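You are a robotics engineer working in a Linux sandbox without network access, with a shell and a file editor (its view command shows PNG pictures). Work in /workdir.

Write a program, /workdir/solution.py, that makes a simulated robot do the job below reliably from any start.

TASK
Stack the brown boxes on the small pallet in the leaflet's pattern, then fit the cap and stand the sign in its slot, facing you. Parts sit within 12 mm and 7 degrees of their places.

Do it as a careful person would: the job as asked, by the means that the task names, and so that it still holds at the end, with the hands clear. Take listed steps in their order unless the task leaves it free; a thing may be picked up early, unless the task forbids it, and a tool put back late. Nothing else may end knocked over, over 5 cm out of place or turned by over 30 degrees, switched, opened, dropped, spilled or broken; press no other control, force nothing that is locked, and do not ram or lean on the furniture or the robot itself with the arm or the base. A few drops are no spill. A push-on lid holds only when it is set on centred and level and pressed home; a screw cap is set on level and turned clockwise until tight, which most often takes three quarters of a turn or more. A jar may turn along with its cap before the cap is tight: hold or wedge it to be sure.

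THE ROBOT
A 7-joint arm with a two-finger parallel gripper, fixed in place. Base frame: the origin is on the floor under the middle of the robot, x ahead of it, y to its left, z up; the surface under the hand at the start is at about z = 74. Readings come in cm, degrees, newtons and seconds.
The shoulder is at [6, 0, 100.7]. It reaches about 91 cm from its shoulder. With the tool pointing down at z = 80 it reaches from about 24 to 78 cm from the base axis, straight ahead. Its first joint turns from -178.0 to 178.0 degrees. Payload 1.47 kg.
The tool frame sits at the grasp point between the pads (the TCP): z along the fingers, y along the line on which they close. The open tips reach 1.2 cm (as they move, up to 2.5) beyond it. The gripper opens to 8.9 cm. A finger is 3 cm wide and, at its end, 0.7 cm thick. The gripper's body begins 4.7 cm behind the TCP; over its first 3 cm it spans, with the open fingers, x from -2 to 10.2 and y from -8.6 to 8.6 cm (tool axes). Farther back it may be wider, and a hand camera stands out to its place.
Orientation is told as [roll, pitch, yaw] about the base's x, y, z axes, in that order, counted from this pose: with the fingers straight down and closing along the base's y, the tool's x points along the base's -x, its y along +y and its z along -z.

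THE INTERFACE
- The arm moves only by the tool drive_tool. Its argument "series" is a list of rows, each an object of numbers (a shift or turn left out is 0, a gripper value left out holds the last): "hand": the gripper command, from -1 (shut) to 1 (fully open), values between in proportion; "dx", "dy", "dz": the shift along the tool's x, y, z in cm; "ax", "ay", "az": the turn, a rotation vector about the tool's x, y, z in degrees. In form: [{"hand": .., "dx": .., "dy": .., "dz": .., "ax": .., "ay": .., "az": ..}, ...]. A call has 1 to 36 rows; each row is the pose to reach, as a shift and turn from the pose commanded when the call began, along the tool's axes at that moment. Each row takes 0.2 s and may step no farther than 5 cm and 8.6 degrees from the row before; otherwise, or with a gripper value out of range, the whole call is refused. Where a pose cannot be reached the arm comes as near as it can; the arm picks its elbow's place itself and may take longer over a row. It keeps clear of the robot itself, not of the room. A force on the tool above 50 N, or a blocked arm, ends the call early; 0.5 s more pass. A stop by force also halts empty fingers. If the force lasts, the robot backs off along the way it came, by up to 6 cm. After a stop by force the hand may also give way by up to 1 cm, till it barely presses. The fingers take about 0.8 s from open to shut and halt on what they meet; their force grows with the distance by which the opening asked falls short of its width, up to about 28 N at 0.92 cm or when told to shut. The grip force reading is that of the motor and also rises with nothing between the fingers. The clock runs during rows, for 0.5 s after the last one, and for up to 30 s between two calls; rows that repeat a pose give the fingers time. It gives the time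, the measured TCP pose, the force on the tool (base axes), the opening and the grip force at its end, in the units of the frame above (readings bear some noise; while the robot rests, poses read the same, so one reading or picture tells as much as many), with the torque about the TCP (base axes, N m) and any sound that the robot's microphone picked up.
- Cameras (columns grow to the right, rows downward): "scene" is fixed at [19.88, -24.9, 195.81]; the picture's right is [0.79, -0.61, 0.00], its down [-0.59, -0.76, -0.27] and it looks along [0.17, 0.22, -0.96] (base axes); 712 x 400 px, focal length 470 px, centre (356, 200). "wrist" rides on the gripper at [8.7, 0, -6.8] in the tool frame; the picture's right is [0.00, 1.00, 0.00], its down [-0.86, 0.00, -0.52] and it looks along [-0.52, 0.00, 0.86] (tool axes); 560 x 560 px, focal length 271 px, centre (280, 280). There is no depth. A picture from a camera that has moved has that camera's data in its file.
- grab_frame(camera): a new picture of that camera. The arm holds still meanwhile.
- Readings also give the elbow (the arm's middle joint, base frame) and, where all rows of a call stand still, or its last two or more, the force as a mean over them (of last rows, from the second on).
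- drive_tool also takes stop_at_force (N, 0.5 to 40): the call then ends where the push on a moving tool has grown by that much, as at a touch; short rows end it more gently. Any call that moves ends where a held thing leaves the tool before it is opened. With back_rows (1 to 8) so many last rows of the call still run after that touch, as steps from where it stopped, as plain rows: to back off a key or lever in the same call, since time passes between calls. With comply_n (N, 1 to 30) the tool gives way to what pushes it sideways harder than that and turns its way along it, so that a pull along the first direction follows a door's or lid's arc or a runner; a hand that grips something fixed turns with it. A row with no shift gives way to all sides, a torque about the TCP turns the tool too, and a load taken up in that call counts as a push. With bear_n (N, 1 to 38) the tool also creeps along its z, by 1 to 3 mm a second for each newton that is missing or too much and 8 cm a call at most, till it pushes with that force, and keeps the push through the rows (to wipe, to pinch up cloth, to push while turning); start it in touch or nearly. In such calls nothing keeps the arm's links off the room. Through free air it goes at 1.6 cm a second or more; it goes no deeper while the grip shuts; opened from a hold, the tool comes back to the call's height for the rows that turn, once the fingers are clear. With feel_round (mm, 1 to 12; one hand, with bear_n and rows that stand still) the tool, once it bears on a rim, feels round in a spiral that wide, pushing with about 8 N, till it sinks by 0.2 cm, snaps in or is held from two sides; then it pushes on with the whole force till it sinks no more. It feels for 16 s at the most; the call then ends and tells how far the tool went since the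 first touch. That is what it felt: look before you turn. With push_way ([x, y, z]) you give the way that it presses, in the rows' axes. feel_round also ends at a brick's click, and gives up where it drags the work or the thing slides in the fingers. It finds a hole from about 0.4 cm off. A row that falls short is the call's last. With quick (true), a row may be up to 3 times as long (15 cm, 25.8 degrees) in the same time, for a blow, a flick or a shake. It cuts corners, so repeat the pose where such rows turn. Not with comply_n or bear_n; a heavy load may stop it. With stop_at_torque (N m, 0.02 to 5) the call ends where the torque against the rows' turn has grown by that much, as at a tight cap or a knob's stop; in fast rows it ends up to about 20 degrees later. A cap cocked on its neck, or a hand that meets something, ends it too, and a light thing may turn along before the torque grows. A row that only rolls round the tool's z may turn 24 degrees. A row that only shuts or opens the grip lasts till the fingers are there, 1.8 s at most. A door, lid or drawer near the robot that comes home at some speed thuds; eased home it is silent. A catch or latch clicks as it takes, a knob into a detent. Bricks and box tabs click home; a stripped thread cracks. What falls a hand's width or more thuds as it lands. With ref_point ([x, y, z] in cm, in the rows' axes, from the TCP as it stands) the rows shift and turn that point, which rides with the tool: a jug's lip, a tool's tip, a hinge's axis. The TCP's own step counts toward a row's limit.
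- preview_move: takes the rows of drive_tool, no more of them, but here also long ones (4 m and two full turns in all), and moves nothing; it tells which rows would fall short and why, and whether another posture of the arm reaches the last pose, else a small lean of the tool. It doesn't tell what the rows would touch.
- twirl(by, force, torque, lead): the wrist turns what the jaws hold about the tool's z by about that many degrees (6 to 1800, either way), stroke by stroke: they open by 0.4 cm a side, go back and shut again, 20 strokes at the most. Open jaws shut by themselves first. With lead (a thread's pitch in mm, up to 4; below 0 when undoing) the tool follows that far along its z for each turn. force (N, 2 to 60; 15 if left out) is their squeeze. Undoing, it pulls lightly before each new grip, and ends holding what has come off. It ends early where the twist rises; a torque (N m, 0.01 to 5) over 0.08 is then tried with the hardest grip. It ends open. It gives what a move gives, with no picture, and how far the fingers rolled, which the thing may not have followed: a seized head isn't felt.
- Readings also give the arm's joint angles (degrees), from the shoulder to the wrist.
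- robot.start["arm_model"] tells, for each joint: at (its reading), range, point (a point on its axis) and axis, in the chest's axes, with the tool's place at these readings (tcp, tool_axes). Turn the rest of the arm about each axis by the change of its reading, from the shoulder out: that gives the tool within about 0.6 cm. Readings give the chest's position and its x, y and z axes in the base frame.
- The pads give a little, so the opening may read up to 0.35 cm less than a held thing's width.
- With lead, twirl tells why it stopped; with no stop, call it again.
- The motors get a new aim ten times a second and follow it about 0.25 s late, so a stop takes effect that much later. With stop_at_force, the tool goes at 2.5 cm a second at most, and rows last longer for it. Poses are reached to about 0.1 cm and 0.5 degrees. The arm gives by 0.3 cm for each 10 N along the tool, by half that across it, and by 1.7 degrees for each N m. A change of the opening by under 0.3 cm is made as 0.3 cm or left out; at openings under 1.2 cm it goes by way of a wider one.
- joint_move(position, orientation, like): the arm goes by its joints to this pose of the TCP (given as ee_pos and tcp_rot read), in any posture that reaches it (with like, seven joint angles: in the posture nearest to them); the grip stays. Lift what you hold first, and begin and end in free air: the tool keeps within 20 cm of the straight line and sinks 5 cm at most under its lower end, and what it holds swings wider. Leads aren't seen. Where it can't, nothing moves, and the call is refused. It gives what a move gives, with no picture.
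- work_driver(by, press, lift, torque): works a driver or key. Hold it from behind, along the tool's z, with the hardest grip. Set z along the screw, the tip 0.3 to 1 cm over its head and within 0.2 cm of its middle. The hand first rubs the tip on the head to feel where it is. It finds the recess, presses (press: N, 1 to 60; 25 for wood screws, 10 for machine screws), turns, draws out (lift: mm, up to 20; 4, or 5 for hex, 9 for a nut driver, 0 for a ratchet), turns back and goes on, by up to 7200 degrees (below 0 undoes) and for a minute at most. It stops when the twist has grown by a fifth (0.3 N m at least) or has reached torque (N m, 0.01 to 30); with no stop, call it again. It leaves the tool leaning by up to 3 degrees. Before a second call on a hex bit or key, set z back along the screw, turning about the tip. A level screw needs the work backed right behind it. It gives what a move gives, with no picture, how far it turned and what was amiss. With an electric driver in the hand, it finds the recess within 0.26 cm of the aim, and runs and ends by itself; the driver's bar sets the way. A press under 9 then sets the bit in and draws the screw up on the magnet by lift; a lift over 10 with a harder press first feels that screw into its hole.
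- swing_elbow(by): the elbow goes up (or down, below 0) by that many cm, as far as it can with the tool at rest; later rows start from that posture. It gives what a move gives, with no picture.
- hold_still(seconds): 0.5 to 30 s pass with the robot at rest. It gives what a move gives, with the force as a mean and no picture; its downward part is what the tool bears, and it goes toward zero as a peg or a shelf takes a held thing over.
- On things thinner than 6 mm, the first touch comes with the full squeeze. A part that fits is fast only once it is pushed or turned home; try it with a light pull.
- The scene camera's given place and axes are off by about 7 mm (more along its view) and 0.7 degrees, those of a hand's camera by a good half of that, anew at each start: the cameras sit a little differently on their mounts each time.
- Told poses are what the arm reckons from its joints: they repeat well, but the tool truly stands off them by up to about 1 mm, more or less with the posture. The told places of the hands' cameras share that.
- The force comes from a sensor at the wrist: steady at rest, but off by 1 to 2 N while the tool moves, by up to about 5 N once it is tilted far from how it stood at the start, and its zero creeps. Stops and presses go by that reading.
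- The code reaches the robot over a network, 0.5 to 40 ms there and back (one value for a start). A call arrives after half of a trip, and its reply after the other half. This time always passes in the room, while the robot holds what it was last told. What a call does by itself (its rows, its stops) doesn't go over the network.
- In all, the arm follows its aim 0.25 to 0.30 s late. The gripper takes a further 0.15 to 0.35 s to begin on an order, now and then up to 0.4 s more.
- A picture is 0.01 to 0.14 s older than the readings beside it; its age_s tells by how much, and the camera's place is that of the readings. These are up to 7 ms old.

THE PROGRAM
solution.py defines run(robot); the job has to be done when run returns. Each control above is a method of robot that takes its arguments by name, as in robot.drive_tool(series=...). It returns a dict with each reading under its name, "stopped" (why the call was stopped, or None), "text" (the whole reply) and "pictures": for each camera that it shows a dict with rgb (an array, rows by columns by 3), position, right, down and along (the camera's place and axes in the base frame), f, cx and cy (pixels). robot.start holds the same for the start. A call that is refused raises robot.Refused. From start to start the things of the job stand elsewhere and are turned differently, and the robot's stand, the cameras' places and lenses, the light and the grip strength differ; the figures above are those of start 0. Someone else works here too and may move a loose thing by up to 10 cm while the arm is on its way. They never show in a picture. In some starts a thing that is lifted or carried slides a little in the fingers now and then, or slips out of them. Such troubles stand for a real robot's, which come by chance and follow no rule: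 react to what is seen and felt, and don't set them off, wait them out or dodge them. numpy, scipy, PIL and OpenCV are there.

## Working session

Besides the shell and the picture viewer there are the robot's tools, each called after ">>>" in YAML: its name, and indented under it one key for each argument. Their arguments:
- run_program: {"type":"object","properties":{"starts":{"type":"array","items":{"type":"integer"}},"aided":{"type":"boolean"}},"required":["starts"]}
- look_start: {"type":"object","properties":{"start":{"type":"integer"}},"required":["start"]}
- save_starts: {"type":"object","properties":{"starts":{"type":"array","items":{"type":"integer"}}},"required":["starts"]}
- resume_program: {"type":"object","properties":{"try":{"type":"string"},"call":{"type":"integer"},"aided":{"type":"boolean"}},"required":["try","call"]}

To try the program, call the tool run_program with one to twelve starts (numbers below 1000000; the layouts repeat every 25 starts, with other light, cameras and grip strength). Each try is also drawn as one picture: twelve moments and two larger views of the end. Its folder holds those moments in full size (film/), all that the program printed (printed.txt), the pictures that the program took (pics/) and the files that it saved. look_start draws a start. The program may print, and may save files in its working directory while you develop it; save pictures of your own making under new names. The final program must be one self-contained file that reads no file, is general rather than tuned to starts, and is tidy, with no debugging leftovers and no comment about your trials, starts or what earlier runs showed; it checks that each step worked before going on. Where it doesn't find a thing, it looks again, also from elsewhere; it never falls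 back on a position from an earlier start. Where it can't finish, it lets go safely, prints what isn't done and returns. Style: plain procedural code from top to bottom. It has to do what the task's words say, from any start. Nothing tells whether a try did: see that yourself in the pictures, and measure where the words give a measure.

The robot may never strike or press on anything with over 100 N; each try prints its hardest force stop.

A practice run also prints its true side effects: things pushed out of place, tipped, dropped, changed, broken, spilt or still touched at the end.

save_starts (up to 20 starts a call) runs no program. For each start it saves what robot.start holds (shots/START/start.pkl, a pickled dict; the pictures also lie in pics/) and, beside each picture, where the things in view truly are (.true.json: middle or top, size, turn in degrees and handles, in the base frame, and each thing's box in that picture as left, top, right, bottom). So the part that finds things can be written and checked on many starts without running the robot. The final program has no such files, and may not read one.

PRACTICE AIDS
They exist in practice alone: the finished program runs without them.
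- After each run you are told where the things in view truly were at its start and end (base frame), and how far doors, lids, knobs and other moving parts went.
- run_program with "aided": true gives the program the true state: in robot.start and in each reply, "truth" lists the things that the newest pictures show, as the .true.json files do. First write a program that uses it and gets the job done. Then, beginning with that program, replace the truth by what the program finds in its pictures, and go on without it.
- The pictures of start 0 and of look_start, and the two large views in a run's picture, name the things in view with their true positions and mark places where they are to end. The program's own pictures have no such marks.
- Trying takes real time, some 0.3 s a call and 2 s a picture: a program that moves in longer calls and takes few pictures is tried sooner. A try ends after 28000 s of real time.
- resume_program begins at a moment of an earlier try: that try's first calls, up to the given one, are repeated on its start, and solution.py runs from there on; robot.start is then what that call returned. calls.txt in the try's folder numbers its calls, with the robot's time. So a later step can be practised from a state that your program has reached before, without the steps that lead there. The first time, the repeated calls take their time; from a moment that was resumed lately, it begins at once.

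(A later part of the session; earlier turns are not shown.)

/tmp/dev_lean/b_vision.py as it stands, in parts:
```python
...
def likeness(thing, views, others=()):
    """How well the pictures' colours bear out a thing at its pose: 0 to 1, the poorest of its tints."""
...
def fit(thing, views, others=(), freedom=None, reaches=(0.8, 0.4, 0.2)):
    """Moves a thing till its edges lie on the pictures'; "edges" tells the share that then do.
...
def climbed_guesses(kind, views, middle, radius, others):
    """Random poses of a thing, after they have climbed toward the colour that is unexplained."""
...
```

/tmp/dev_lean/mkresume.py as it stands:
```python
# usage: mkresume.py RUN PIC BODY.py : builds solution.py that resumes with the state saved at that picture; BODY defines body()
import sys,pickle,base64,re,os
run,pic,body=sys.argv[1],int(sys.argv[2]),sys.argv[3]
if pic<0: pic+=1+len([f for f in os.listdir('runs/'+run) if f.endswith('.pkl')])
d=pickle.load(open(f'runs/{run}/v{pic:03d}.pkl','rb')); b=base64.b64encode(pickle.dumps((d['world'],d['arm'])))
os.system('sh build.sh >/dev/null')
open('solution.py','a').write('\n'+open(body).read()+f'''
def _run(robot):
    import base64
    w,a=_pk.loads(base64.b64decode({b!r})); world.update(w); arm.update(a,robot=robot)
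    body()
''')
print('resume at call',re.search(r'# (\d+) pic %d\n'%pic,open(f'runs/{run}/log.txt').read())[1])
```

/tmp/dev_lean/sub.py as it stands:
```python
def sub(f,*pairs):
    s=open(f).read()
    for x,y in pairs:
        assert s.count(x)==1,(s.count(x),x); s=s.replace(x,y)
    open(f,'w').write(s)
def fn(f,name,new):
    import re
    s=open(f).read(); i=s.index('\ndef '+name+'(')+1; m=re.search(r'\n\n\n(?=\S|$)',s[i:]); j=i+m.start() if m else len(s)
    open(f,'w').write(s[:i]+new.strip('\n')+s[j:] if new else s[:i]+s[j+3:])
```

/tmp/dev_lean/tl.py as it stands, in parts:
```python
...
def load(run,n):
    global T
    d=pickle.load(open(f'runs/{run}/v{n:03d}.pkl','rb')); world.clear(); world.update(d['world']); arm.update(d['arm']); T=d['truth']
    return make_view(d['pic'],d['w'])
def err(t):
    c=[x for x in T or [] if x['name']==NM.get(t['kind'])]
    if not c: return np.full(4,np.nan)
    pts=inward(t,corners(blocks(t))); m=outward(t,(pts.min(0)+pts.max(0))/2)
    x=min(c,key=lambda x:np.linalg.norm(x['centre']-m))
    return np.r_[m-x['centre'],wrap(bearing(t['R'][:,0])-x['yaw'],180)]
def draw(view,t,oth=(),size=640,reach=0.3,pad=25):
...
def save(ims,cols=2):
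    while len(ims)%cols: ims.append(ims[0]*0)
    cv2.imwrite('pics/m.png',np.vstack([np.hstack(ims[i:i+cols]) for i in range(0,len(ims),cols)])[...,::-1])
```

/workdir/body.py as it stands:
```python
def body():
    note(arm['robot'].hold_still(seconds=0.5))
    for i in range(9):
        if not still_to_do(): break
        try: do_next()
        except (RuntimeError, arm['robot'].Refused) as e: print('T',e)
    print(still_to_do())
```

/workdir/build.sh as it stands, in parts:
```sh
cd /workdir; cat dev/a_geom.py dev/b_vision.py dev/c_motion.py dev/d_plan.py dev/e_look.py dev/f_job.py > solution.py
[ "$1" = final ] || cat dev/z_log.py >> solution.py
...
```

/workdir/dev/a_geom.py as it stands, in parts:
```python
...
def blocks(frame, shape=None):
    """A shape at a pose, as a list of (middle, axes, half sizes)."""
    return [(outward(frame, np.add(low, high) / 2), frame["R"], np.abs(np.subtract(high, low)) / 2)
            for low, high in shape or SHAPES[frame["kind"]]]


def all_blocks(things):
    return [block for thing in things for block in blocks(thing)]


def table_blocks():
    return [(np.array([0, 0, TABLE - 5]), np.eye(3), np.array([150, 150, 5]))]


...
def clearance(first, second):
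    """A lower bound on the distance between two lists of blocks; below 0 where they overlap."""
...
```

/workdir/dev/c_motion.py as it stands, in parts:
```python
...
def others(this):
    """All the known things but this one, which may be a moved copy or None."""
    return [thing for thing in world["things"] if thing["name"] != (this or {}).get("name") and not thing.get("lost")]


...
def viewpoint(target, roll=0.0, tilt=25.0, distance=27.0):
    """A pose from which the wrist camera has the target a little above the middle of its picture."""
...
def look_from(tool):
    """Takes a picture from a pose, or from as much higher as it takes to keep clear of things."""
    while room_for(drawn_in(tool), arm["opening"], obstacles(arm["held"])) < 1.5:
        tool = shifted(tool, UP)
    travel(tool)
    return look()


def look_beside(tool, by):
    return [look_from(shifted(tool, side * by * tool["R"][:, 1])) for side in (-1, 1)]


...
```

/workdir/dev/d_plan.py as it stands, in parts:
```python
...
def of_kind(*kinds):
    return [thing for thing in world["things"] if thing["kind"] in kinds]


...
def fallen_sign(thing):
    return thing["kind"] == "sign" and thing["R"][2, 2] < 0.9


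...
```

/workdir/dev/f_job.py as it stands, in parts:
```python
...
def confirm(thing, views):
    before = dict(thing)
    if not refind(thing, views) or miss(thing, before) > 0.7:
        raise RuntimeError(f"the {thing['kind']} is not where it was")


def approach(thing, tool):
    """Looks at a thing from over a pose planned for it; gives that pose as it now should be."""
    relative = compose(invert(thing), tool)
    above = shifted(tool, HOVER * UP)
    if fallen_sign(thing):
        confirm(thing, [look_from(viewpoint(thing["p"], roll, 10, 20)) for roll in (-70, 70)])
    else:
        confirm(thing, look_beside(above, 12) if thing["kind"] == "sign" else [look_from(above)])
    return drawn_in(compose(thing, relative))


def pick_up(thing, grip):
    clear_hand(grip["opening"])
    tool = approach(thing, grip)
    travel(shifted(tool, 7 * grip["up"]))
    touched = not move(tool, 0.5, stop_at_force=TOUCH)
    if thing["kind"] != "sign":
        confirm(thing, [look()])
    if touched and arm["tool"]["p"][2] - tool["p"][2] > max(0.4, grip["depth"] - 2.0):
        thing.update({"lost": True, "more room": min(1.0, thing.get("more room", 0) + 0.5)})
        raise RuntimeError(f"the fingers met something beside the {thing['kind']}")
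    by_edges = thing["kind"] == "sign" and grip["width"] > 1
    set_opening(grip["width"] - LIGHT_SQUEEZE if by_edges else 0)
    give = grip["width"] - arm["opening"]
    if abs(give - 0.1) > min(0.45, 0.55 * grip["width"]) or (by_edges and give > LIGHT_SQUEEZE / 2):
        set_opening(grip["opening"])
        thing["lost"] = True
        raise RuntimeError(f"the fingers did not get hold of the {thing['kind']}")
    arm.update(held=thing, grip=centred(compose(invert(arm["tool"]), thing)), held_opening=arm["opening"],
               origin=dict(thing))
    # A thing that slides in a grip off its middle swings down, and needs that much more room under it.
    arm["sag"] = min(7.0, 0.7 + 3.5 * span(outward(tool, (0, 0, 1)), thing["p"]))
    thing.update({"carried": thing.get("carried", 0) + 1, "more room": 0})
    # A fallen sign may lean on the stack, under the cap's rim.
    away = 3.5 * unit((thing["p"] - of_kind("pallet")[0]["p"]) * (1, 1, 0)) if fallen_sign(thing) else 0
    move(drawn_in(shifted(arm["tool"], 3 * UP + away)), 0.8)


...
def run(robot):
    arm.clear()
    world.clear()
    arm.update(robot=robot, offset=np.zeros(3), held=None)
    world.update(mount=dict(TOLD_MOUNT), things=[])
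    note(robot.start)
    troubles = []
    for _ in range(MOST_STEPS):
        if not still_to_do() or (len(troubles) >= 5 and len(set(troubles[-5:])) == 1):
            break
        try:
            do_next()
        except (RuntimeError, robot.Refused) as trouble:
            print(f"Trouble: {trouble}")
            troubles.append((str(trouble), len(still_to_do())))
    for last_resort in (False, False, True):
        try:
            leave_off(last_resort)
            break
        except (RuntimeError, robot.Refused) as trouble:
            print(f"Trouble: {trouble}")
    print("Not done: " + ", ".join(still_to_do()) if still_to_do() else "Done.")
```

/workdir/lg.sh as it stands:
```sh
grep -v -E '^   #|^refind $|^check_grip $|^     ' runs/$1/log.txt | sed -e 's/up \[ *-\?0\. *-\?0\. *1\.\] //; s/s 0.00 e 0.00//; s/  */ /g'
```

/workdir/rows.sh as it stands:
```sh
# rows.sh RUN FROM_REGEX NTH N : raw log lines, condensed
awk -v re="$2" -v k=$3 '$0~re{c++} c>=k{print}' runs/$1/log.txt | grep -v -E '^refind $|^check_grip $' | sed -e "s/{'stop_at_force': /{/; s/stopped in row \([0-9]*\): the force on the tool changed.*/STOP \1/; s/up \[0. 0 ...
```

```bash
cd /workdir && sh lg.sh 030_start402 | cut -c1-170 | grep -A9 DROP; sh rows.sh 030_start402 '^DROP' 1 24 | grep pic | tr '\n' ' ';  sh rows.sh 030_start400 '^DROP' 1 14 | grep pic| tr '\n' ' '; grep -n "def " dev/b_vision.py | cut -c1-120; sed -n '/^def tumbled_guesses/,/^def find_leaflet/p' dev/b_vision.py | head -120
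```

```text
DROP sign14 [ 56.19 -42.01 103.9 ] 27.0 up [-0.02 -0. 1. ] s 0.87 e 0.97 0.3 0
TROUBLE dropped
search sign14 [ 56.19 -42.01 103.9 ] 27.0 up [-0.02 -0. 1. ] s 0.87 e 0.97
search -> sign14 [ 49.33 -45.42 80.47] -93.8 up [ 1. -0.01 0.01] s 0.66 e 0.60 ERR [-1.84 -0.95 -0.06] -64 tilt 90
pick_up sign14 [ 49.33 -45.42 80.47] -93.8 up [ 1. -0.01 0.01] s 0.66 e 0.60 grip [ 5.23 -0. -2.28] [-101.79 -33.84 7.59 0. ] open 2.4
refind -> False sign14 [ 49.33 -45.42 80.47] -93.8 up [ 1. -0.01 0.01] s 0.66 e 0.60 moved [0. 0. 0.] miss 0.00 ERR [-1.84 -0.95 -0.06] -64 tilt 90
TROUBLE the sign is not where it was
search sign14 [ 49.33 -45.42 80.47] -93.8 up [ 1. -0.01 0.01] s 0.66 e 0.60
search -> sign14 [ 49.49 -45.74 80.35] 117.3 up [1. 0.02 0. ] s 0.75 e 0.62 ERR [-1.78 -1.07 -0.15] -33 tilt 90
pick_up sign14 [ 49.49 -45.74 80.35] 117.3 up [1. 0.02 0. ] s 0.75 e 0.62 grip [ 5.23 0. -2.28] [ 74.68 -34.06 8.07 0. ] open 2.4
 # 281 pic 71  # 283 pic 72  # 285 pic 73  # 287 pic 74 pick_up sign14 [ 49.33 -45.42 80.47] -93.8 up [ 1. -0.01 0.01] s 0.66 e 0.60 grip [ 5.23 -0. -2.28] [-101.79 -33.84 7.59 0. ] open 2.4  # 291 pic 75  # 293 pic 76  # 298 pic 77  # 300 pic 78  # 302 pic 79  # 304 pic 80 3:def make_view(picture, opening):
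13:def chroma(rgb):
17:def balance_colours(views):
26:def tint_map(view, tint):
37:def camera_of(view):
41:def distances(view, points):
45:def project(view, points):
50:def in_sight(view, points, solid=()):
58:def sample(image, pixels):
68:def faces(kind):
72:    def walls(low, high, tint):
92:def facing(eye, low, high, axis, sign):
96:def lines(kind, eye):
132:def patches(kind, spacing):
147:def likeness(thing, views, others=()):
166:def edge_matches(thing, view, reach, others=()):
215:def edge_errors(view, points, normals, targets):
223:def twist_slopes(points, slopes, pivot):
227:def nudged(thing, twist):
231:def fit(thing, views, others=(), freedom=None, reaches=(0.8, 0.4, 0.2)):
261:def calibrate(things, views, reaches):
290:def plan_view(views, tints, height, middle, radius, others=(), cell=0.4):
306:def best_places(maps, points, pattern, count, period=180):
328:def best_of(guesses, views, others=(), least=0.45, **how):
335:def border(tint, weight, half):
341:def find_pallet(views, middle, radius, least):
353:def cap_guesses(views, middle, radius, height):
359:def find_cap(views, middle, radius, others=(), height=CAP_HEIGHT):
363:def find_sign(views, middle, radius, others=(), height=SIGN_TOP):
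376:def find_leaflet(views, pallet):
388:def find_boxes(kind, views, middle, radius, others=(), least=0.6, floor=0.0):
406:def find_table(views, things):
416:def evidence(view, tint, others):
430:def best_unlike(places, turns, ratings, count):
441:def climbed_guesses(kind, views, middle, radius, others):
448:    def rate(places, turns):
477:def overturned_guesses(kind, views, middle, radius, others):
484:def find_tumbled(kind, views, middle, radius, others):
```

```bash
cd /workdir && sed -n '128,165p;228,260p;326,334p;414,497p' dev/b_vision.py; awk '/^DROP/{c=1} c&&/# [0-9]* pic/{print; if(++n>=2) exit}' runs/030_start400/log.txt
```

```text
            found.append((a, b, (low + high) / 2, "outline"))
    return found


def patches(kind, spacing):
    """Points spread over the plain parts of a thing's faces, with their normals, tints and areas."""
    found = []
    for low, high, axis, sign, tint in faces(kind):
        size = np.subtract(high, low)
        counts = np.maximum(1, np.round(size / spacing)).astype(int)
        grid = low + (np.indices(counts).reshape(3, -1).T + 0.5) / counts * size
        if tint == kind and axis == 2:
            grid = grid[np.abs(grid[:, 0]) > 2.6]
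        if kind == "sign":
            grid = grid[np.abs(grid[:, 2] + 2.8) > 1.7]
        found += [(point, sign * np.eye(3)[axis], tint, np.delete(size / counts, axis).prod()) for point in grid]
    return [np.array(column) for column in zip(*found)]


def likeness(thing, views, others=()):
    """How well the pictures' colours bear out a thing at its pose: 0 to 1, the poorest of its tints."""
    points, normals, tints, _ = patches(thing["kind"], 0.7)
    points, normals = outward(thing, points), normals @ thing["R"].T
    sums = {tint: np.zeros(2) for tint in set(tints)}
    for view in views:
        weights = (unit(camera_of(view)["p"] - points) * normals).sum(axis=1)
        weights *= (weights > 0.2) & in_sight(view, points, all_blocks([thing, *others]))
        pixels = project(view, points)
        for tint in sums:
            these = tints == tint
            sums[tint] += sample(tint_map(view, tint), pixels[these]) @ weights[these], weights[these].sum()
    scores = [total / weight for total, weight in sums.values() if weight > 3]
    enough = len(scores) >= min(2, len(sums)) or sum(sums.values())[1] > 50
    return float(min(scores)) if enough else 0.0


# ---------------------------------------------------------------- fitting edges

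    return {**thing, "p": thing["p"] + twist[:3], "R": spin(twist[3:]) @ thing["R"]}


def fit(thing, views, others=(), freedom=None, reaches=(0.8, 0.4, 0.2)):
    """Moves a thing till its edges lie on the pictures'; "edges" tells the share that then do.

    The rows of freedom are the shifts and turns that it may make, at their likely sizes;
    without it, the thing slides and turns on a level."""
    freedom = np.diag([2, 2, 0, 0, 0, 20.0]) if freedom is None else np.asarray(freedom, float)
    for reach in reaches:
        matches = [(view, *edge_matches(thing, view, reach, others)) for view in views]
        wanted = sum(match[4] for match in matches)
        matches = [(view, inward(thing, points), normals, targets) for view, points, normals, targets, _ in matches]
        if sum(len(match[1]) for match in matches) < 10:
            return {**thing, "edges": 0.0}
        for _ in range(6):
            errors, rows = [], []
            for view, local, normals, targets in matches:
                points = outward(thing, local)
                error, slopes = edge_errors(view, points, normals, targets)
                errors.append(error)
                rows.append(twist_slopes(points, slopes, thing["p"]) @ freedom.T)
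            errors, rows = np.concatenate(errors), np.vstack(rows)
            weights = 1 / (1 + (errors / max(0.7, 1.5 * np.percentile(np.abs(errors), 70))) ** 2)
            weighted = rows.T * weights
            step = np.linalg.solve(weighted @ rows + 10 * np.eye(len(freedom)), -weighted @ errors)
            thing = nudged(thing, step @ freedom)
    # Views from different places disagree by up to a millimetre.
    allowed = np.concatenate([1.3 + 0.08 * (len(views) > 1) * view["f"] / distances(view, outward(thing, local))
                              for view, local, _, _ in matches])
    return {**thing, "edges": float((np.abs(errors) < allowed).sum() / max(wanted, 20))}




def best_of(guesses, views, others=(), least=0.45, **how):
    """The guess that the pictures bear out best once it is fitted, or None."""
    fitted = [fit(guess, views, others, **how) for guess in guesses]
    fitted = [{**thing, "score": (likeness(thing, views, others) * thing["edges"]) ** 0.5} for thing in fitted]
    return max((thing for thing in fitted if thing["score"] > least), key=lambda thing: thing["score"], default=None)




def evidence(view, tint, others):
    """Two maps to rate guesses by: where the tint shows and no known thing explains it, and where cardboard does."""
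    eye = camera_of(view)["p"]
    known = np.zeros(view["rgb"].shape[:2], np.uint8)
    for thing in others:
        for low, high, axis, sign, own in faces(thing["kind"]):
            points = corners(blocks(thing, [(low, high)]))
            if own == tint and facing(inward(thing, eye), low, high, axis, sign) > 0 and in_sight(view, points).any():
                outline = cv2.convexHull(project(view, points).clip(-2000, 2000).astype(np.int32))
                cv2.fillConvexPoly(known, outline, 1)
    fresh = (2 * tint_map(view, tint) - 1) * (1 - cv2.dilate(known, np.ones((5, 5), np.uint8)))
    return np.dstack([fresh, 0.4 * (tint_map(view, "brown") - 0.8)]).astype(np.float32)


def best_unlike(places, turns, ratings, count):
    """The indices of the best poses, leaving out those that are much like a better one."""
    axes = turns.as_matrix()
    marks = np.hstack([places, 3 * axes[:, :, 2], 3 * (axes[:, :, None, 0] * axes[:, None, :, 0]).reshape(-1, 9)])
    keep, left = [], np.argsort(-ratings)[:3 * count]
    while len(left) and len(keep) < count:
        keep.append(left[0])
        left = left[np.linalg.norm(marks[left] - marks[left[0]], axis=1) > 1.5]
    return keep


def climbed_guesses(kind, views, middle, radius, others):
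    """Random poses of a thing, after they have climbed toward the colour that is unexplained."""
    tint = kind if kind in BOX_HEIGHT else "bell"
    maps = [evidence(view, tint, others) for view in views]
    points, normals, tints, areas = patches(kind, 1.4 if kind != "cap" else 2.4)
    tinted = tints == tint

    def rate(places, turns):
        axes, total = turns.as_matrix().transpose(0, 2, 1), 0
        spots, ways = places[:, None] + points @ axes, normals @ axes
        for view, both in zip(views, maps):
            values = sample(both, project(view, spots.reshape(-1, 3))).reshape(len(places), -1, 2)
            shown = np.maximum(0, (unit(camera_of(view)["p"] - places)[:, None] * ways).sum(axis=2)) * areas
            total = total + (shown * np.where(tinted, values[..., 0], values[..., 1])).sum(axis=1)
        return total - 20 * np.maximum(0, TABLE - spots[..., 2].min(axis=1))

    cells = np.mgrid[-radius:radius, -radius:radius, 0.4:22].reshape(3, -1).T + (*middle[:2], TABLE)
    votes = sum(in_sight(view, cells) * sample(cv2.blur(np.maximum(both[..., 0], 0), (7, 7)), project(view, cells)) ** 2
                for view, both in zip(views, maps))
    dice = np.random.default_rng(0)
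    turns = Rotation.from_quat(dice.normal(size=(12000, 4)))
    places = dice.choice(cells[np.argsort(-votes)[:150]], 12000) - turns.apply(dice.choice(points[tinted], 12000))
    ratings = rate(places, turns)
    for count, size in ((1500, 1.0), (600, 0.7), (300, 0.45), (150, 0.3), (60, 0.1)):
        keep = best_unlike(places, turns, ratings, count)
        places, turns, ratings = places[keep], turns[keep], ratings[keep]
        for _ in range(25):
            new_places = places + dice.normal(size=(count, 3)) * size * 0.7
            new_turns = Rotation.from_rotvec(dice.normal(size=(count, 3)) * size * 0.2) * turns
            new_ratings = rate(new_places, new_turns)
            better = new_ratings > ratings
            places[better], ratings[better] = new_places[better], new_ratings[better]
            turns = Rotation.from_quat(np.where(better[:, None], new_turns.as_quat(), turns.as_quat()))
    return [pose(place, axes, kind=kind) for place, axes in zip(places, turns.as_matrix())]


def overturned_guesses(kind, views, middle, radius, others):
    """Where a box may lie upside down on the table, showing little but its plain bottom."""
    pattern = [("brown", 1.8, -5.5, 5.5, -2.5, 2.5), ("brown", -1.3, -6.5, 6.5, -3.5, 3.5)]
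    places = best_places(*plan_view(views, ("brown",), BOX_HEIGHT[kind], middle, radius, others), pattern, 8)
    return [pose(place - BOX_HEIGHT[kind] / 2 * UP, turn("xz", (180, yaw)), kind=kind) for _, place, yaw in places]


def find_tumbled(kind, views, middle, radius, others):
    """A thing that lies any way up, on anything."""
    guesses = climbed_guesses(kind, views, middle, radius, others)
    freedom = np.diag([1, 1, 1, 10, 10, 10])
    if kind in BOX_HEIGHT:
        guesses += overturned_guesses(kind, views, middle, radius, others)
    elif kind == "cap":
        guesses += [fit(guess, views, others, freedom, (2.0, 1.5)) for height in range(4, 19, 2)
                    for guess in cap_guesses(views, middle, radius, height)]
    guesses = [fit(guess, views, others, freedom, (1.0, 0.6, 0.3)) for guess in guesses]
    guesses = [guess for guess in guesses if clearance(blocks(guess), all_blocks(others) + table_blocks()) > -0.6]
    return best_of(guesses, views, others, 0.6, freedom=freedom, reaches=(0.2,))


   # 298 pic 77
   # 300 pic 78
```

```bash
cd /workdir && cat > t.py <<'E'
exec(open('dev/tl.py').read())
ims=[]
for run,n0 in (('030_start400',77),('030_start402',71)):
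    vs=[load(run,n) for n in range(n0,n0+4)]
    sign=of_kind('sign')[0]; oth=others(sign)
    g=climbed_guesses('sign',vs,np.r_[sign['p'][:2],78],24,oth)
    fr=np.diag([1,1,1,10,10,10])
    f=[fit(fit(x,vs,oth,fr,(1,.6,.3)),vs,oth,fr,(.2,)) for x in g]
    for x in f: x['l']=likeness(x,vs,oth)
    f.sort(key=lambda x:-x['edges']*(x['l']+.1))
    for x in f[:4]: print(x['p'],x['R'][:,2],round(x['edges'],2),round(x['l'],2),err(x),round(clearance(blocks(x),all_blocks(oth)+table_blocks()),2))
    ims+=[draw(v,f[0],oth,size=400,pad=50) for v in vs]
save(ims,4)
E
python3 t.py
```

```text
[ 48.3  -14.06  82.96] [-0.56 -0.82  0.09] 0.0 0.13 [ -3.4   10.42   3.71 -64.03] -4.32
[ 76.95 -39.38  80.26] [-0.74 -0.38  0.55] 0.0 0.0 [ 26.01 -16.71  -0.88  43.08] -3.45
[ 74.66 -40.74  81.94] [-0.58 -0.75  0.3 ] 0.0 0.0 [ 23.05 -16.55   1.79  72.25] -3.52
[ 80.29 -36.77  78.62] [ 0.58  0.77 -0.27] 0.0 0.0 [ 23.92 -18.84   0.82  74.82] -3.77
[ 44.06 -48.49  80.26] [-0.89 -0.46  0.01] 0.65 0.68 [  0.1   -0.11  -0.27 -60.34] -0.28
[ 49.33 -45.51  80.47] [ 0.87  0.49 -0.  ] 0.62 0.71 [ -1.85  -1.    -0.02 -62.44] -0.03
[ 49.33 -45.42  80.47] [0.87 0.49 0.01] 0.6 0.74 [ -1.84  -0.95  -0.06 -63.78] -0.07
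[ 49.33 -45.44  80.48] [0.87 0.49 0.  ] 0.59 0.73 [ -1.84  -0.96  -0.03 -69.22] -0.04
```

View /workdir/pics/m.png

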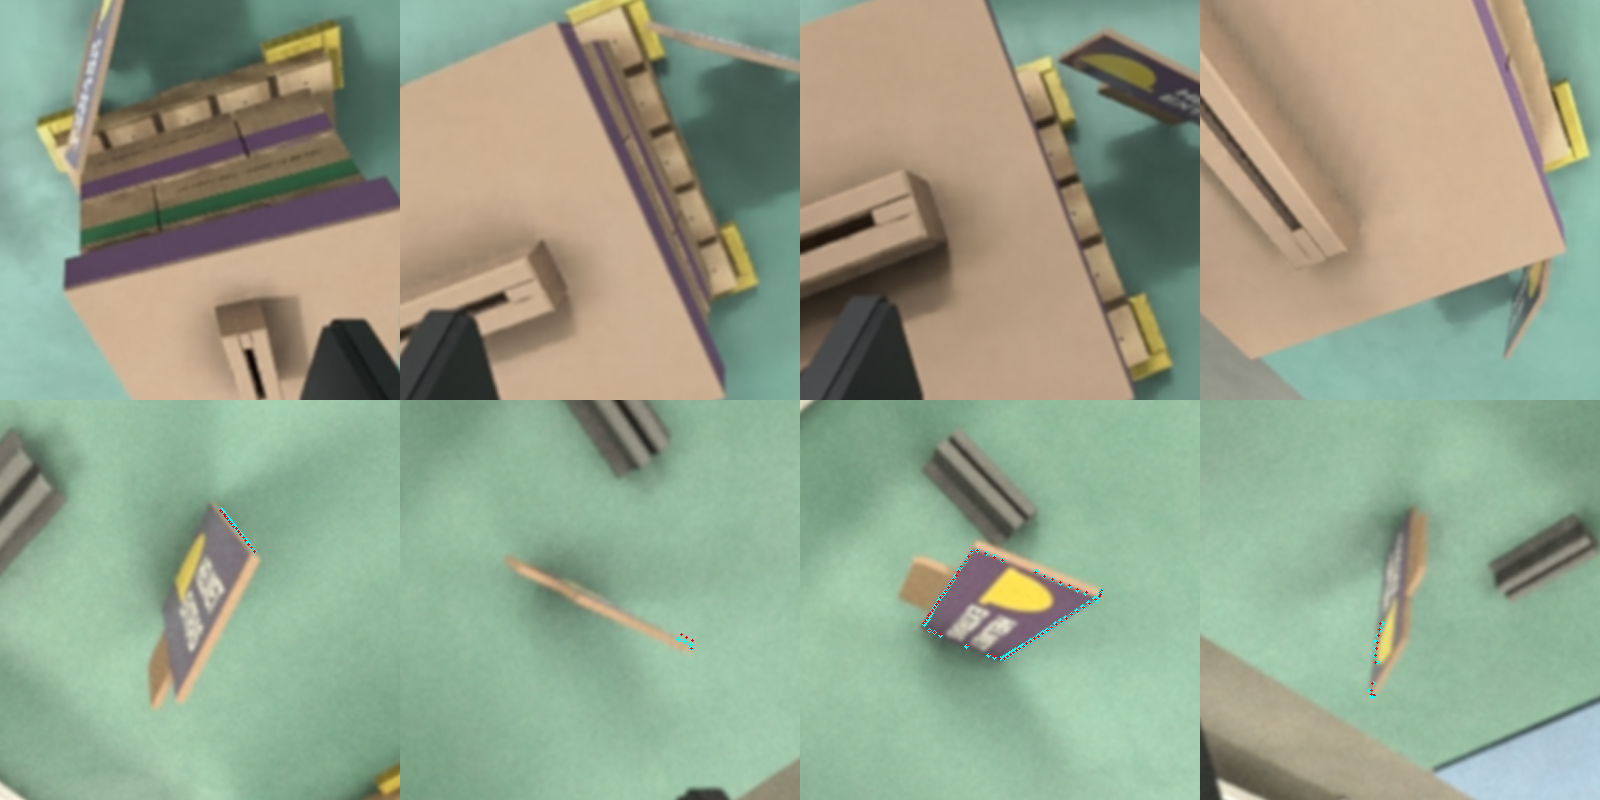

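```bash
cd /workdir && python3 - <<'E'
import sys; sys.path.insert(0,'dev')
from sub import *
sub('dev/f_job.py',
('''    if fallen_sign(thing):
        confirm(thing, [look_from(viewpoint(thing["p"], roll, 10, 20)) for roll in (-70, 70)])
    else:
        confirm(thing, look_beside(above, 12) if thing["kind"] == "sign" else [look_from(above)])
''','''    if thing["kind"] != "sign":
        confirm(thing, [look_from(above)])
    elif abs(thing["R"][2, 1]) < 0.5:
        confirm(thing, look_beside(above, 12))
    else:
        confirm(thing, [look_from(viewpoint(thing["p"], roll, 10, 20)) for roll in (-70, 70)])
'''),
('''    troubles = []
''','''    setbacks = (RuntimeError, ValueError, LookupError, robot.Refused)
    troubles = []
'''),
('''        except (RuntimeError, robot.Refused) as trouble:
            print(f"Trouble: {trouble}")
            troubles''','''        except setbacks as trouble:
            print(f"Trouble: {trouble}")
            troubles'''),
('''        except (RuntimeError, robot.Refused) as trouble:''','''        except setbacks as trouble:'''))
E
python3 dev/mkresume.py 030_start402 71 body.py; sed -n '1,128p;165,227p;260,413p' dev/b_vision.py
```

```text
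resume at call 281
# ---------------------------------------------------------------- pictures

def make_view(picture, opening):
    """A wrist picture with the pose that the tool had and the blocks of the hand that hide part of it."""
    told = pose(picture["position"], np.array([picture["right"], picture["down"], picture["along"]]).T)
    tool = compose(told, invert(TOLD_MOUNT))
    tool["R"] = spin(spin_of(tool["R"]))
    return {"tool": tool, "rgb": cv2.GaussianBlur(np.asarray(picture["rgb"], np.float32), (0, 0), 0.7) + 8,
            "f": picture["f"], "centre": np.array([picture["cx"], picture["cy"]]) - 0.5,
            "hand": finger_blocks(tool, opening) + palm_blocks(tool, opening)}


def chroma(rgb):
    return np.log(rgb[..., [0, 2]] / rgb[..., [1]])


def balance_colours(views):
    """Takes the camera's colour cast from the green table top."""
    colours = np.vstack([chroma(view["rgb"][::4, ::4]).reshape(-1, 2) for view in views])
    green = colours[(colours[:, 0] < -0.12) & (colours[:, 1] < 0.06)]
    if len(green) == 0:
        raise RuntimeError("the table is not in sight")
    world["brown"] = np.median(green, axis=0) - TINTS["table"][1:]


def tint_map(view, tint):
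    """For each pixel, how much it looks like the tint, or like a dark line: 0 to 1."""
    if "maps" not in view:
        colours = (chroma(view["rgb"]) - world["brown"]).astype(np.float32)
        near = np.stack([np.exp(-((colours - np.float32(c[1:])) ** 2).sum(axis=2) / 0.02) for c in TINTS.values()])
        view["maps"] = dict(zip(TINTS, near / (near.sum(axis=0) + np.float32(1e-30))))
        dip = cv2.morphologyEx(np.log(view["rgb"]).mean(axis=2), cv2.MORPH_BLACKHAT, np.ones((21, 21), np.uint8))
        view["maps"]["dark"] = np.clip(dip * 1.5 - 0.3, 0, 1)
    return view["maps"][tint]


def camera_of(view):
    return compose(view["tool"], world["mount"])


def distances(view, points):
    return np.linalg.norm(points - camera_of(view)["p"], axis=1)


def project(view, points):
    local = inward(camera_of(view), points)
    return local[:, :2] / np.maximum(local[:, 2:], 1e-3) * view["f"] + view["centre"]


def in_sight(view, points, solid=()):
    pixels, eye = project(view, points), camera_of(view)["p"]
    seen = (pixels > 4).all(axis=1) & (pixels < np.array(view["rgb"].shape[1::-1]) - 5).all(axis=1)
    seen[seen] = ~hidden(eye, points[seen], view["hand"], 0.2)
    seen[seen] = ~hidden(eye, points[seen], solid, -0.06)
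    return seen


def sample(image, pixels):
    """The image's values at an array of pixel places."""
    flat = pixels.reshape(-1, 2).astype(np.float32)
    padded = np.vstack([flat, np.zeros((1000 - len(flat) % 1000, 2), np.float32)]).reshape(-1, 1000, 2)
    values = cv2.remap(image, padded, None, cv2.INTER_LINEAR, borderMode=cv2.BORDER_REPLICATE)
    return values.reshape((-1,) + image.shape[2:])[:len(flat)].reshape(pixels.shape[:-1] + image.shape[2:])


# ---------------------------------------------------------------- how things look

def faces(kind):
    """A thing's coloured patches: (low corner, high corner, axis and sign of the normal, tint)."""
    (x0, y0, z0), (x1, y1, z1) = SHAPES[kind][0]

    def walls(low, high, tint):
        return [((x0, y, low), (x1, y, high), 1, np.sign(y), tint) for y in (y0, y1)] + \
               [((x, y0, low), (x, y1, high), 0, np.sign(x), tint) for x in (x0, x1)]

    if kind in BOX_HEIGHT:
        high, low = (z1 - share * (z1 - z0) for share in BAND)
        x, y = STRIPE
        return [((-x, -y, z1), (x, y, z1), 2, 1, kind), ((x0, y0, z1), (x1, -y, z1), 2, 1, "brown"),
                ((x0, y, z1), (x1, y1, z1), 2, 1, "brown"), ((x0, y0, z0), (x1, y1, z0), 2, -1, "brown")] + \
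            walls(low, high, kind) + walls(z0, low, "brown")
    if kind == "pallet":
        return [((x0, y - 0.29, 0), (x1, y + 0.29, 0), 2, 1, "dark") for y in SLAT_GAPS] + \
               [((x0, y - 1.5, 0), (x1, y + 1.5, 0), 2, 1, "brown") for y in SLAT_PITCH * np.arange(-2, 3)]
    if kind == "cap":
        return [((x0, y0, 0), (x1, y1, 0), 2, 1, "brown"), (*SLOT, 2, 1, "dark")] + walls(z0, 0, "bell")
    if kind == "sign":
        return walls(z0, z1, "bell")[:2]
    return [((x0, 0, 0), (x1, 0, 2), 1, -1, "grey")]


def facing(eye, low, high, axis, sign):
    return sign * unit(eye - np.add(low, high) / 2)[axis]


def lines(kind, eye):
    """The edges seen from an eye in the thing's own axes: (end, end, a point inside, what marks the edge).

    The mark is a known step in colour, or the name of the tint that ends there, or "outline"."""
    found = []
    for low, high, axis, sign, tint in faces(kind):
        if tint in ("brown", "grey") or facing(eye, low, high, axis, sign) < 0.25:
            continue
        step = (-1.0, 0.0, 0.0) if tint == "dark" else TINTS[tint]
        along = 1 if axis == 0 else 0
        across = 3 - axis - along
        borders = [(across, high, step), (across, low, step)]
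        if kind == "sign":
            borders[1:] = [(across, low, tint), (along, low, tint), (along, high, tint)]
        elif kind != "pallet" and axis == 2:
            borders += [(along, bound, step if kind == "cap" else tint) for bound in (low, high)]
        elif kind == "cap":
            borders.pop()
        for fixed, bound, mark in borders:
            a, b = np.array(low, float), np.array(high, float)
            a[fixed] = b[fixed] = bound[fixed]
            found.append((a, b, np.add(low, high) / 2, mark))
    low, high = np.array(SHAPES[kind][0], float)
    if kind == "pallet":
        low[2] = -0.01
    for axis, su, sv in product(range(3), (-1, 1), (-1, 1)):
        u, v = (axis + 1) % 3, (axis + 2) % 3
        a, b = low.copy(), high.copy()
        a[u] = b[u] = high[u] if su > 0 else low[u]
        a[v] = b[v] = high[v] if sv > 0 else low[v]
        outline = (su * (eye[u] - a[u]) > 0) != (sv * (eye[v] - a[v]) > 0)
        if outline and not (kind in ("pallet", "sign") and a[2] < 0):
            found.append((a, b, (low + high) / 2, "outline"))

def edge_matches(thing, view, reach, others=()):
    """Points on a thing's edges, the edges' normals in the picture and where the picture has each edge.

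    Also gives how many points were looked for. The reach of the search is in cm."""
    camera = camera_of(view)
    kind = thing["kind"]
    rows, steps = [], []
    for a, b, inside, step in lines(kind, inward(thing, camera["p"])):
        count = int(np.sqrt(40 * np.linalg.norm(b - a)))
        for share in (np.arange(count) + 0.5) / count:
            point = a + share * (b - a)
            rows.append((point, point + 0.05 * unit(b - a), point + 0.05 * unit(inside - point)))
            steps.append(step)
    rows = outward(thing, np.reshape(rows, (-1, 3, 3)))
    # An outline can't be made out in front of more cardboard.
    blurred = hidden(camera["p"], 3 * rows[:, 0] - 2 * camera["p"], all_blocks(others), 0.2)
    blurred &= np.array([step == "outline" for step in steps], bool)
    seen = np.flatnonzero(in_sight(view, rows[:, 0], all_blocks([thing, *others])) & ~blurred)
    if len(seen) == 0:
        return np.zeros((0, 3)), np.zeros((0, 2)), np.zeros((0, 2)), 0
    points, steps = rows[seen, 0], [steps[i] for i in seen]
    pixels = project(view, points)
    tangents = unit(project(view, rows[seen, 1]) - pixels)
    normals = tangents[:, ::-1] * (1, -1)
    normals *= np.where(((project(view, rows[seen, 2]) - pixels) * normals).sum(axis=1) < 0, -1, 1)[:, None]
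    reaches = np.clip(reach * view["f"] / distances(view, points), 2.0, 30.0)[:, None]
    offsets = np.arange(-np.ceil(reaches.max()) - 3, np.ceil(reaches.max()) + 3.1, 0.5)
    places = pixels[:, None] + offsets[:, None] * normals[:, None]
    profile = sum(sample(view["rgb"], places + side * tangents[:, None]) for side in (-1.2, 0, 1.2))
    change = (np.roll(profile, -2, axis=1) - np.roll(profile, 2, axis=1)) / profile.mean(axis=1, keepdims=True)
    change = np.stack([change.mean(axis=2) / 2, change[..., 0] - change[..., 1], change[..., 2] - change[..., 1]], 2)
    strength = np.linalg.norm(change, axis=2)
    for step in set(steps):
        these = np.array([other == step for other in steps])
        if isinstance(step, str):
            tints = {"brown", *(face[4] for face in faces(kind))} - {"dark"} if step == "outline" else {step}
            own = sum(sample(tint_map(view, tint), places[these]) for tint in tints)
            strength[these] *= (0.1 + 0.9 * np.roll(own, -4, axis=1)) * (1 - 0.8 * np.roll(own, 4, axis=1))
        else:
            strength[these] = change[these] @ unit(np.multiply(step, (0.5, 1, 1)))
    peaks = (strength >= np.roll(strength, 1, axis=1)) & (strength > np.roll(strength, -1, axis=1))
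    rating = strength * peaks * (np.abs(offsets) <= reaches) * (1 - 0.5 * (offsets / reaches) ** 2)
    best, each = rating.argmax(axis=1).clip(1, len(offsets) - 2), np.arange(len(points))
    before, at, after = (strength[each, best + i] for i in (-1, 0, 1))
    found = offsets[best] + 0.25 * (after - before) / np.maximum(2 * at - before - after, 1e-9)
    good = rating[each, best] > 0.04
    return points[good], normals[good], (pixels + found[:, None] * normals)[good], len(points)


def edge_errors(view, points, normals, targets):
    """The misses across the edges in pixels, and how they grow as each point is shifted."""
    camera = camera_of(view)
    local = inward(camera, points)
    slopes = np.column_stack([normals, -(normals * local[:, :2]).sum(axis=1) / local[:, 2]]) * view["f"] / local[:, 2:]
    return ((project(view, points) - targets) * normals).sum(axis=1), slopes @ camera["R"].T


def twist_slopes(points, slopes, pivot):
    return np.hstack([slopes, np.radians(np.cross(points - pivot, slopes))])


def nudged(thing, twist):

def calibrate(things, views, reaches):
    """Fits the camera's mount and the things' places to the views together; each view may be a little off."""
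    sizes = np.array([0.4] * 3 + [0.5] * 3 + [3, 3, 30] * len(things) + [0.02] * 3 * len(views))
    for reach in reaches:
        matches = []
        for i, thing in enumerate(things):
            for k, view in enumerate(views):
                points, normals, targets, _ = edge_matches(thing, view, reach, things[:i] + things[i + 1:])
                if len(points) >= 10:
                    matches.append((i, k, inward(thing, points), normals, targets))
        for _ in range(3):
            system, pull = np.diag(4 / sizes ** 2), np.zeros(len(sizes))
            for i, k, local, normals, targets in matches:
                view, points = views[k], outward(things[i], local)
                errors, slopes = edge_errors(view, points, normals, targets)
                by_mount = -twist_slopes(points, slopes, camera_of(view)["p"]) @ np.kron(np.eye(2), view["tool"]["R"])
                rows = np.hstack([by_mount, twist_slopes(points, slopes, things[i]["p"])[:, [0, 1, 5]], -slopes])
                index = np.r_[:6, 6 + 3 * i + np.arange(3), 6 + 3 * (len(things) + k) + np.arange(3)]
                weighted = rows.T / (1 + (errors / max(0.6, 3 * reach)) ** 2)
                system[np.ix_(index, index)] += weighted @ rows
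                pull[index] -= weighted @ errors
            step = np.linalg.solve(system, pull)
            world["mount"] = nudged(world["mount"], step[:6])
            for thing, (x, y, yaw) in zip(things, step[6:].reshape(-1, 3)):
                thing.update(nudged(thing, np.array([x, y, 0, 0, 0, yaw])))


# ---------------------------------------------------------------- finding things

def plan_view(views, tints, height, middle, radius, others=(), cell=0.4):
    """The tints' likeness on a level over the table, from all the views; steep views count most."""
    ticks = np.arange(-radius, radius, cell)
    x, y = np.meshgrid(middle[0] + ticks, middle[1] + ticks)
    points = np.column_stack([x.ravel(), y.ravel(), np.full(x.size, TABLE + height)])
    sums, total = np.zeros((len(tints), len(points)), np.float32), np.full(len(points), 1e-6, np.float32)
    for view in views:
        seen = np.flatnonzero(in_sight(view, points, all_blocks(others)))
        weights = unit(camera_of(view)["p"] - points[seen])[:, 2] ** 8
        pixels = project(view, points[seen])
        total[seen] += weights
        for row, tint in zip(sums, tints):
            row[seen] += weights * sample(tint_map(view, tint), pixels)
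    return dict(zip(tints, (sums / total).reshape(-1, *x.shape))), points.reshape(*x.shape, 3)


def best_places(maps, points, pattern, count, period=180):
    """Where a pattern of (tint, weight, x from, x to, y from, y to) matches best: (score, place, yaw)."""
    cell = points[0, 1, 0] - points[0, 0, 0]
    size = int(max(np.hypot(np.abs(part[2:4]).max(), np.abs(part[4:]).max()) for part in pattern) / cell) + 1
    x, y = np.meshgrid(*[np.arange(-size, size + 1) * cell] * 2)
    best, best_yaw = np.full(points.shape[:2], -9, np.float32), np.zeros(points.shape[:2])
    for yaw in np.arange(0, period, 5.0):
        cos, sin = np.cos(np.radians(yaw)), np.sin(np.radians(yaw))
        u, v = cos * x + sin * y, cos * y - sin * x
        kernels = {}
        for tint, weight, u0, u1, v0, v1 in pattern:
            cover = np.clip(np.minimum.reduce([u - u0, u1 - u, v - v0, v1 - v]) / cell + 0.5, 0, 1)
            kernels[tint] = kernels.get(tint, 0) + weight * cover / cover.sum()
        score = sum(cv2.filter2D(maps[tint], -1, kernel.astype(np.float32), borderType=cv2.BORDER_CONSTANT)
                    for tint, kernel in kernels.items())
        best_yaw[score > best] = yaw
        best = np.maximum(best, score)
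    rows, columns = np.nonzero((best >= cv2.dilate(best, np.ones((7, 7), np.uint8))) & (best > 0.3))
    order = np.argsort(-best[rows, columns])[:count]
    return [(best[r, c], points[r, c], best_yaw[r, c]) for r, c in zip(rows[order], columns[order])]


def best_of(guesses, views, others=(), least=0.45, **how):
    """The guess that the pictures bear out best once it is fitted, or None."""
    fitted = [fit(guess, views, others, **how) for guess in guesses]
    fitted = [{**thing, "score": (likeness(thing, views, others) * thing["edges"]) ** 0.5} for thing in fitted]
    return max((thing for thing in fitted if thing["score"] > least), key=lambda thing: thing["score"], default=None)


def border(tint, weight, half):
    """The parts of a pattern that lie just outside a square."""
    a, b = half + 0.3, half + 1.3
    return [(tint, weight / 4, *bounds) for bounds in ((-a, a, a, b), (-a, a, -b, -a), (a, b, -a, a), (-b, -a, -a, a))]


def find_pallet(views, middle, radius, least):
    """The pallet, its y pointing away from the robot across the slats."""
    pattern = [("brown", 0.6, -9.5, 9.5, -9.5, 9.5), ("dark", -1.0, -9.5, 9.5, -9.5, 9.5)] + border("brown", -0.4, 9.5)
    pattern += [("dark", 0.25, -9.5, 9.5, y - 0.29, y + 0.29) for y in SLAT_GAPS]
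    guesses = []
    for _, place, yaw in best_places(*plan_view(views, ("brown", "dark"), PALLET_HEIGHT, middle, radius), pattern, 3):
        right = bearing(place - SHOULDER) - 90
        axes = turn("z", right + wrap(yaw - right, 180))
        guesses += [pose(place + slats * SLAT_PITCH * axes[:, 1], axes, kind="pallet") for slats in (0, -1, 1)]
    return best_of(guesses, views, (), least)


def cap_guesses(views, middle, radius, height):
    pattern = [("brown", 1.0, -8.75, 8.75, -8.75, 8.75), ("dark", -1.0, -8, 8, -8, 8)] + border("brown", -0.7, 8.75)
    places = best_places(*plan_view(views, ("brown", "dark"), height, middle, radius), pattern, 3, 90)
    return [pose(place, turn("z", yaw + quarter), kind="cap") for _, place, yaw in places for quarter in (0, 90)]


def find_cap(views, middle, radius, others=(), height=CAP_HEIGHT):
    return best_of(cap_guesses(views, middle, radius, height), views, others)


def find_sign(views, middle, radius, others=(), height=SIGN_TOP):
    """The upright sign; each view has its own say, since some show it edge on."""
    guesses = []
    for view in views:
        low, _ = plan_view([view], ("bell",), height - 5.4, middle, radius)
        high, points = plan_view([view], ("bell",), height - 0.6, middle, radius)
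        both = {"bell": np.sqrt(low["bell"] * high["bell"])}
        places = best_places(both, points, [("bell", 1.5, -6.5, 6.5, -0.3, 0.3)], 12)
        signs = [pose(place + 0.6 * UP, turn("z", yaw), kind="sign") for _, place, yaw in places]
        guesses += [sign for sign in signs if clearance(blocks(sign)[:1], all_blocks(others)) > -0.3][:3]
    return best_of(guesses, views, others, 0.55)


def find_leaflet(views, pallet):
    """The leaflet behind the pallet, by its white lower edge with the table in front of it and on both sides."""
    strips = [(0.6, -21, 21, 0.3, 2.3), (-0.4, -21, 21, -2.3, -0.3), (-0.3, -27, -24, 0.5, 3), (-0.3, 24, 27, 0.5, 3)]
    pattern = [(tint, sign * weight, *bounds) for weight, *bounds in strips
               for tint, sign in (("grey", 1), ("table", -1))]
    maps, points = plan_view(views, ("grey", "table"), 0, outward(pallet, (0, 30, 0)), 65, cell=0.8)
    guesses = [pose(place, turn("z", yaw) @ turn("x", -LEAFLET_LEAN), kind="leaflet")
               for _, place, yaw in best_places(maps, points, pattern, 60, 360)
               if abs(wrap(yaw - bearing(pallet["R"][:, 0]))) < 50 and 12 < inward(pallet, place)[1] < 36]
    return best_of(guesses[:1], views, reaches=(2.0, 1.0, 0.5))


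def find_boxes(kind, views, middle, radius, others=(), least=0.6, floor=0.0):
    """The boxes of a kind that stand upright on the table or a level over it, the surest first."""
    height = BOX_HEIGHT[kind]
    pattern = [(kind, 0.2, -5.5, -2.6, -1, 1), (kind, 0.2, 2.6, 5.5, -1, 1), (kind, 0.1, -2.6, 2.6, -1, 1),
               ("brown", 0.25, -5.5, 5.5, -2.5, -1.1), ("brown", 0.25, -5.5, 5.5, 1.1, 2.5)]
    found = []
    maps, points = plan_view(views, ("brown", kind), floor + height, middle, radius)
    for score, place, yaw in best_places(maps, points, pattern, 8):
        guess = pose(place - height / 2 * UP, turn("z", yaw), kind=kind)
        if score > 0.5 and clearance(blocks(guess), all_blocks(others)) > -1.2:
            found.append(best_of([guess], views, others, least))
    boxes = []
    for box in sorted(filter(None, found), key=lambda box: -box["score"]):
        if clearance(blocks(box), all_blocks(boxes)) > -0.6:
            boxes.append(box)
    return boxes


def find_table(views, things):
    """The outline of the table top round the things that stand on it."""
    maps, points = plan_view(views, ("table",), 0, *ALL_OVER, cell=1.0)
    known = corners(all_blocks(things))[:, :2].astype(np.float32)
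    inner = cv2.convexHull(known)
    green = points[cv2.erode(maps["table"], np.ones((5, 5), np.uint8)) > 0.8][:, :2]
    near = [point for point in green.tolist() if cv2.pointPolygonTest(inner, point, True) > -8]
    return cv2.convexHull(np.array(known.tolist() + near, np.float32))
```

>>> resume_program:
  try: "030_start402"
  call: 281
  aided: true

```text
start 402: the program ran to its end; ended at 740 s after 93 calls; force stops 0; side effects: none; picture: runs/031_start402/film.png
truly, at the start (base frame, cm): bell box middle [37.2, 3.2, 76.6], turned 11.0 degrees; bell box middle [50.9, 20.0, 76.6], turned -177.0 degrees; bell box middle [31.4, -31.1, 76.6], turned 60.0 degrees; bell box middle [35.3, 37.0, 76.6], turned 68.0 degrees; lamp box middle [65.8, 4.3, 76.1], turned -177.0 degrees; lamp box middle [36.5, 22.6, 76.1], turned -102.0 degrees; lamp box middle [32.9, -8.7, 76.1], turned -90.0 degrees; lamp box middle [41.3, -65.1, 76.1], turned -168.0 degrees; pad box middle [34.3, 11.0, 75.6], turned 3.0 degrees; pad box middle [50.8, 4.3, 75.6], turned 20.0 degrees; pad box middle [63.3, 25.5, 75.6], turned 105.0 degrees; pad box middle [35.8, -45.9, 75.6], turned -28.0 degrees; pallet cap middle [53.1, -41.8, 76.3], turned -95.0 degrees; header sign middle [54.0, -55.5, 78.5], turned 0.0 degrees
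truly, at the end (base frame, cm): bell box middle [44.4, -17.7, 79.6], turned -90.0 degrees; bell box middle [52.7, -20.6, 79.6], turned 180.0 degrees; bell box middle [47.5, -9.4, 79.6], turned -180.0 degrees; bell box middle [55.6, -12.5, 79.6], turned -90.0 degrees; lamp box middle [55.7, -17.7, 84.3], turned 90.0 degrees; lamp box middle [47.5, -20.6, 84.3], turned -180.0 degrees; lamp box middle [44.4, -12.5, 84.3], turned -90.0 degrees; pallet cap middle [50.2, -15.3, 89.7], turned -90.0 degrees; header sign middle [50.1, -15.4, 94.0], turned 90.0 degrees; small pallet middle [50.0, -15.0, 75.5], turned -90.0 degrees
T the sign is not where it was
[]
calls 93 pics 20 cpu 14
```

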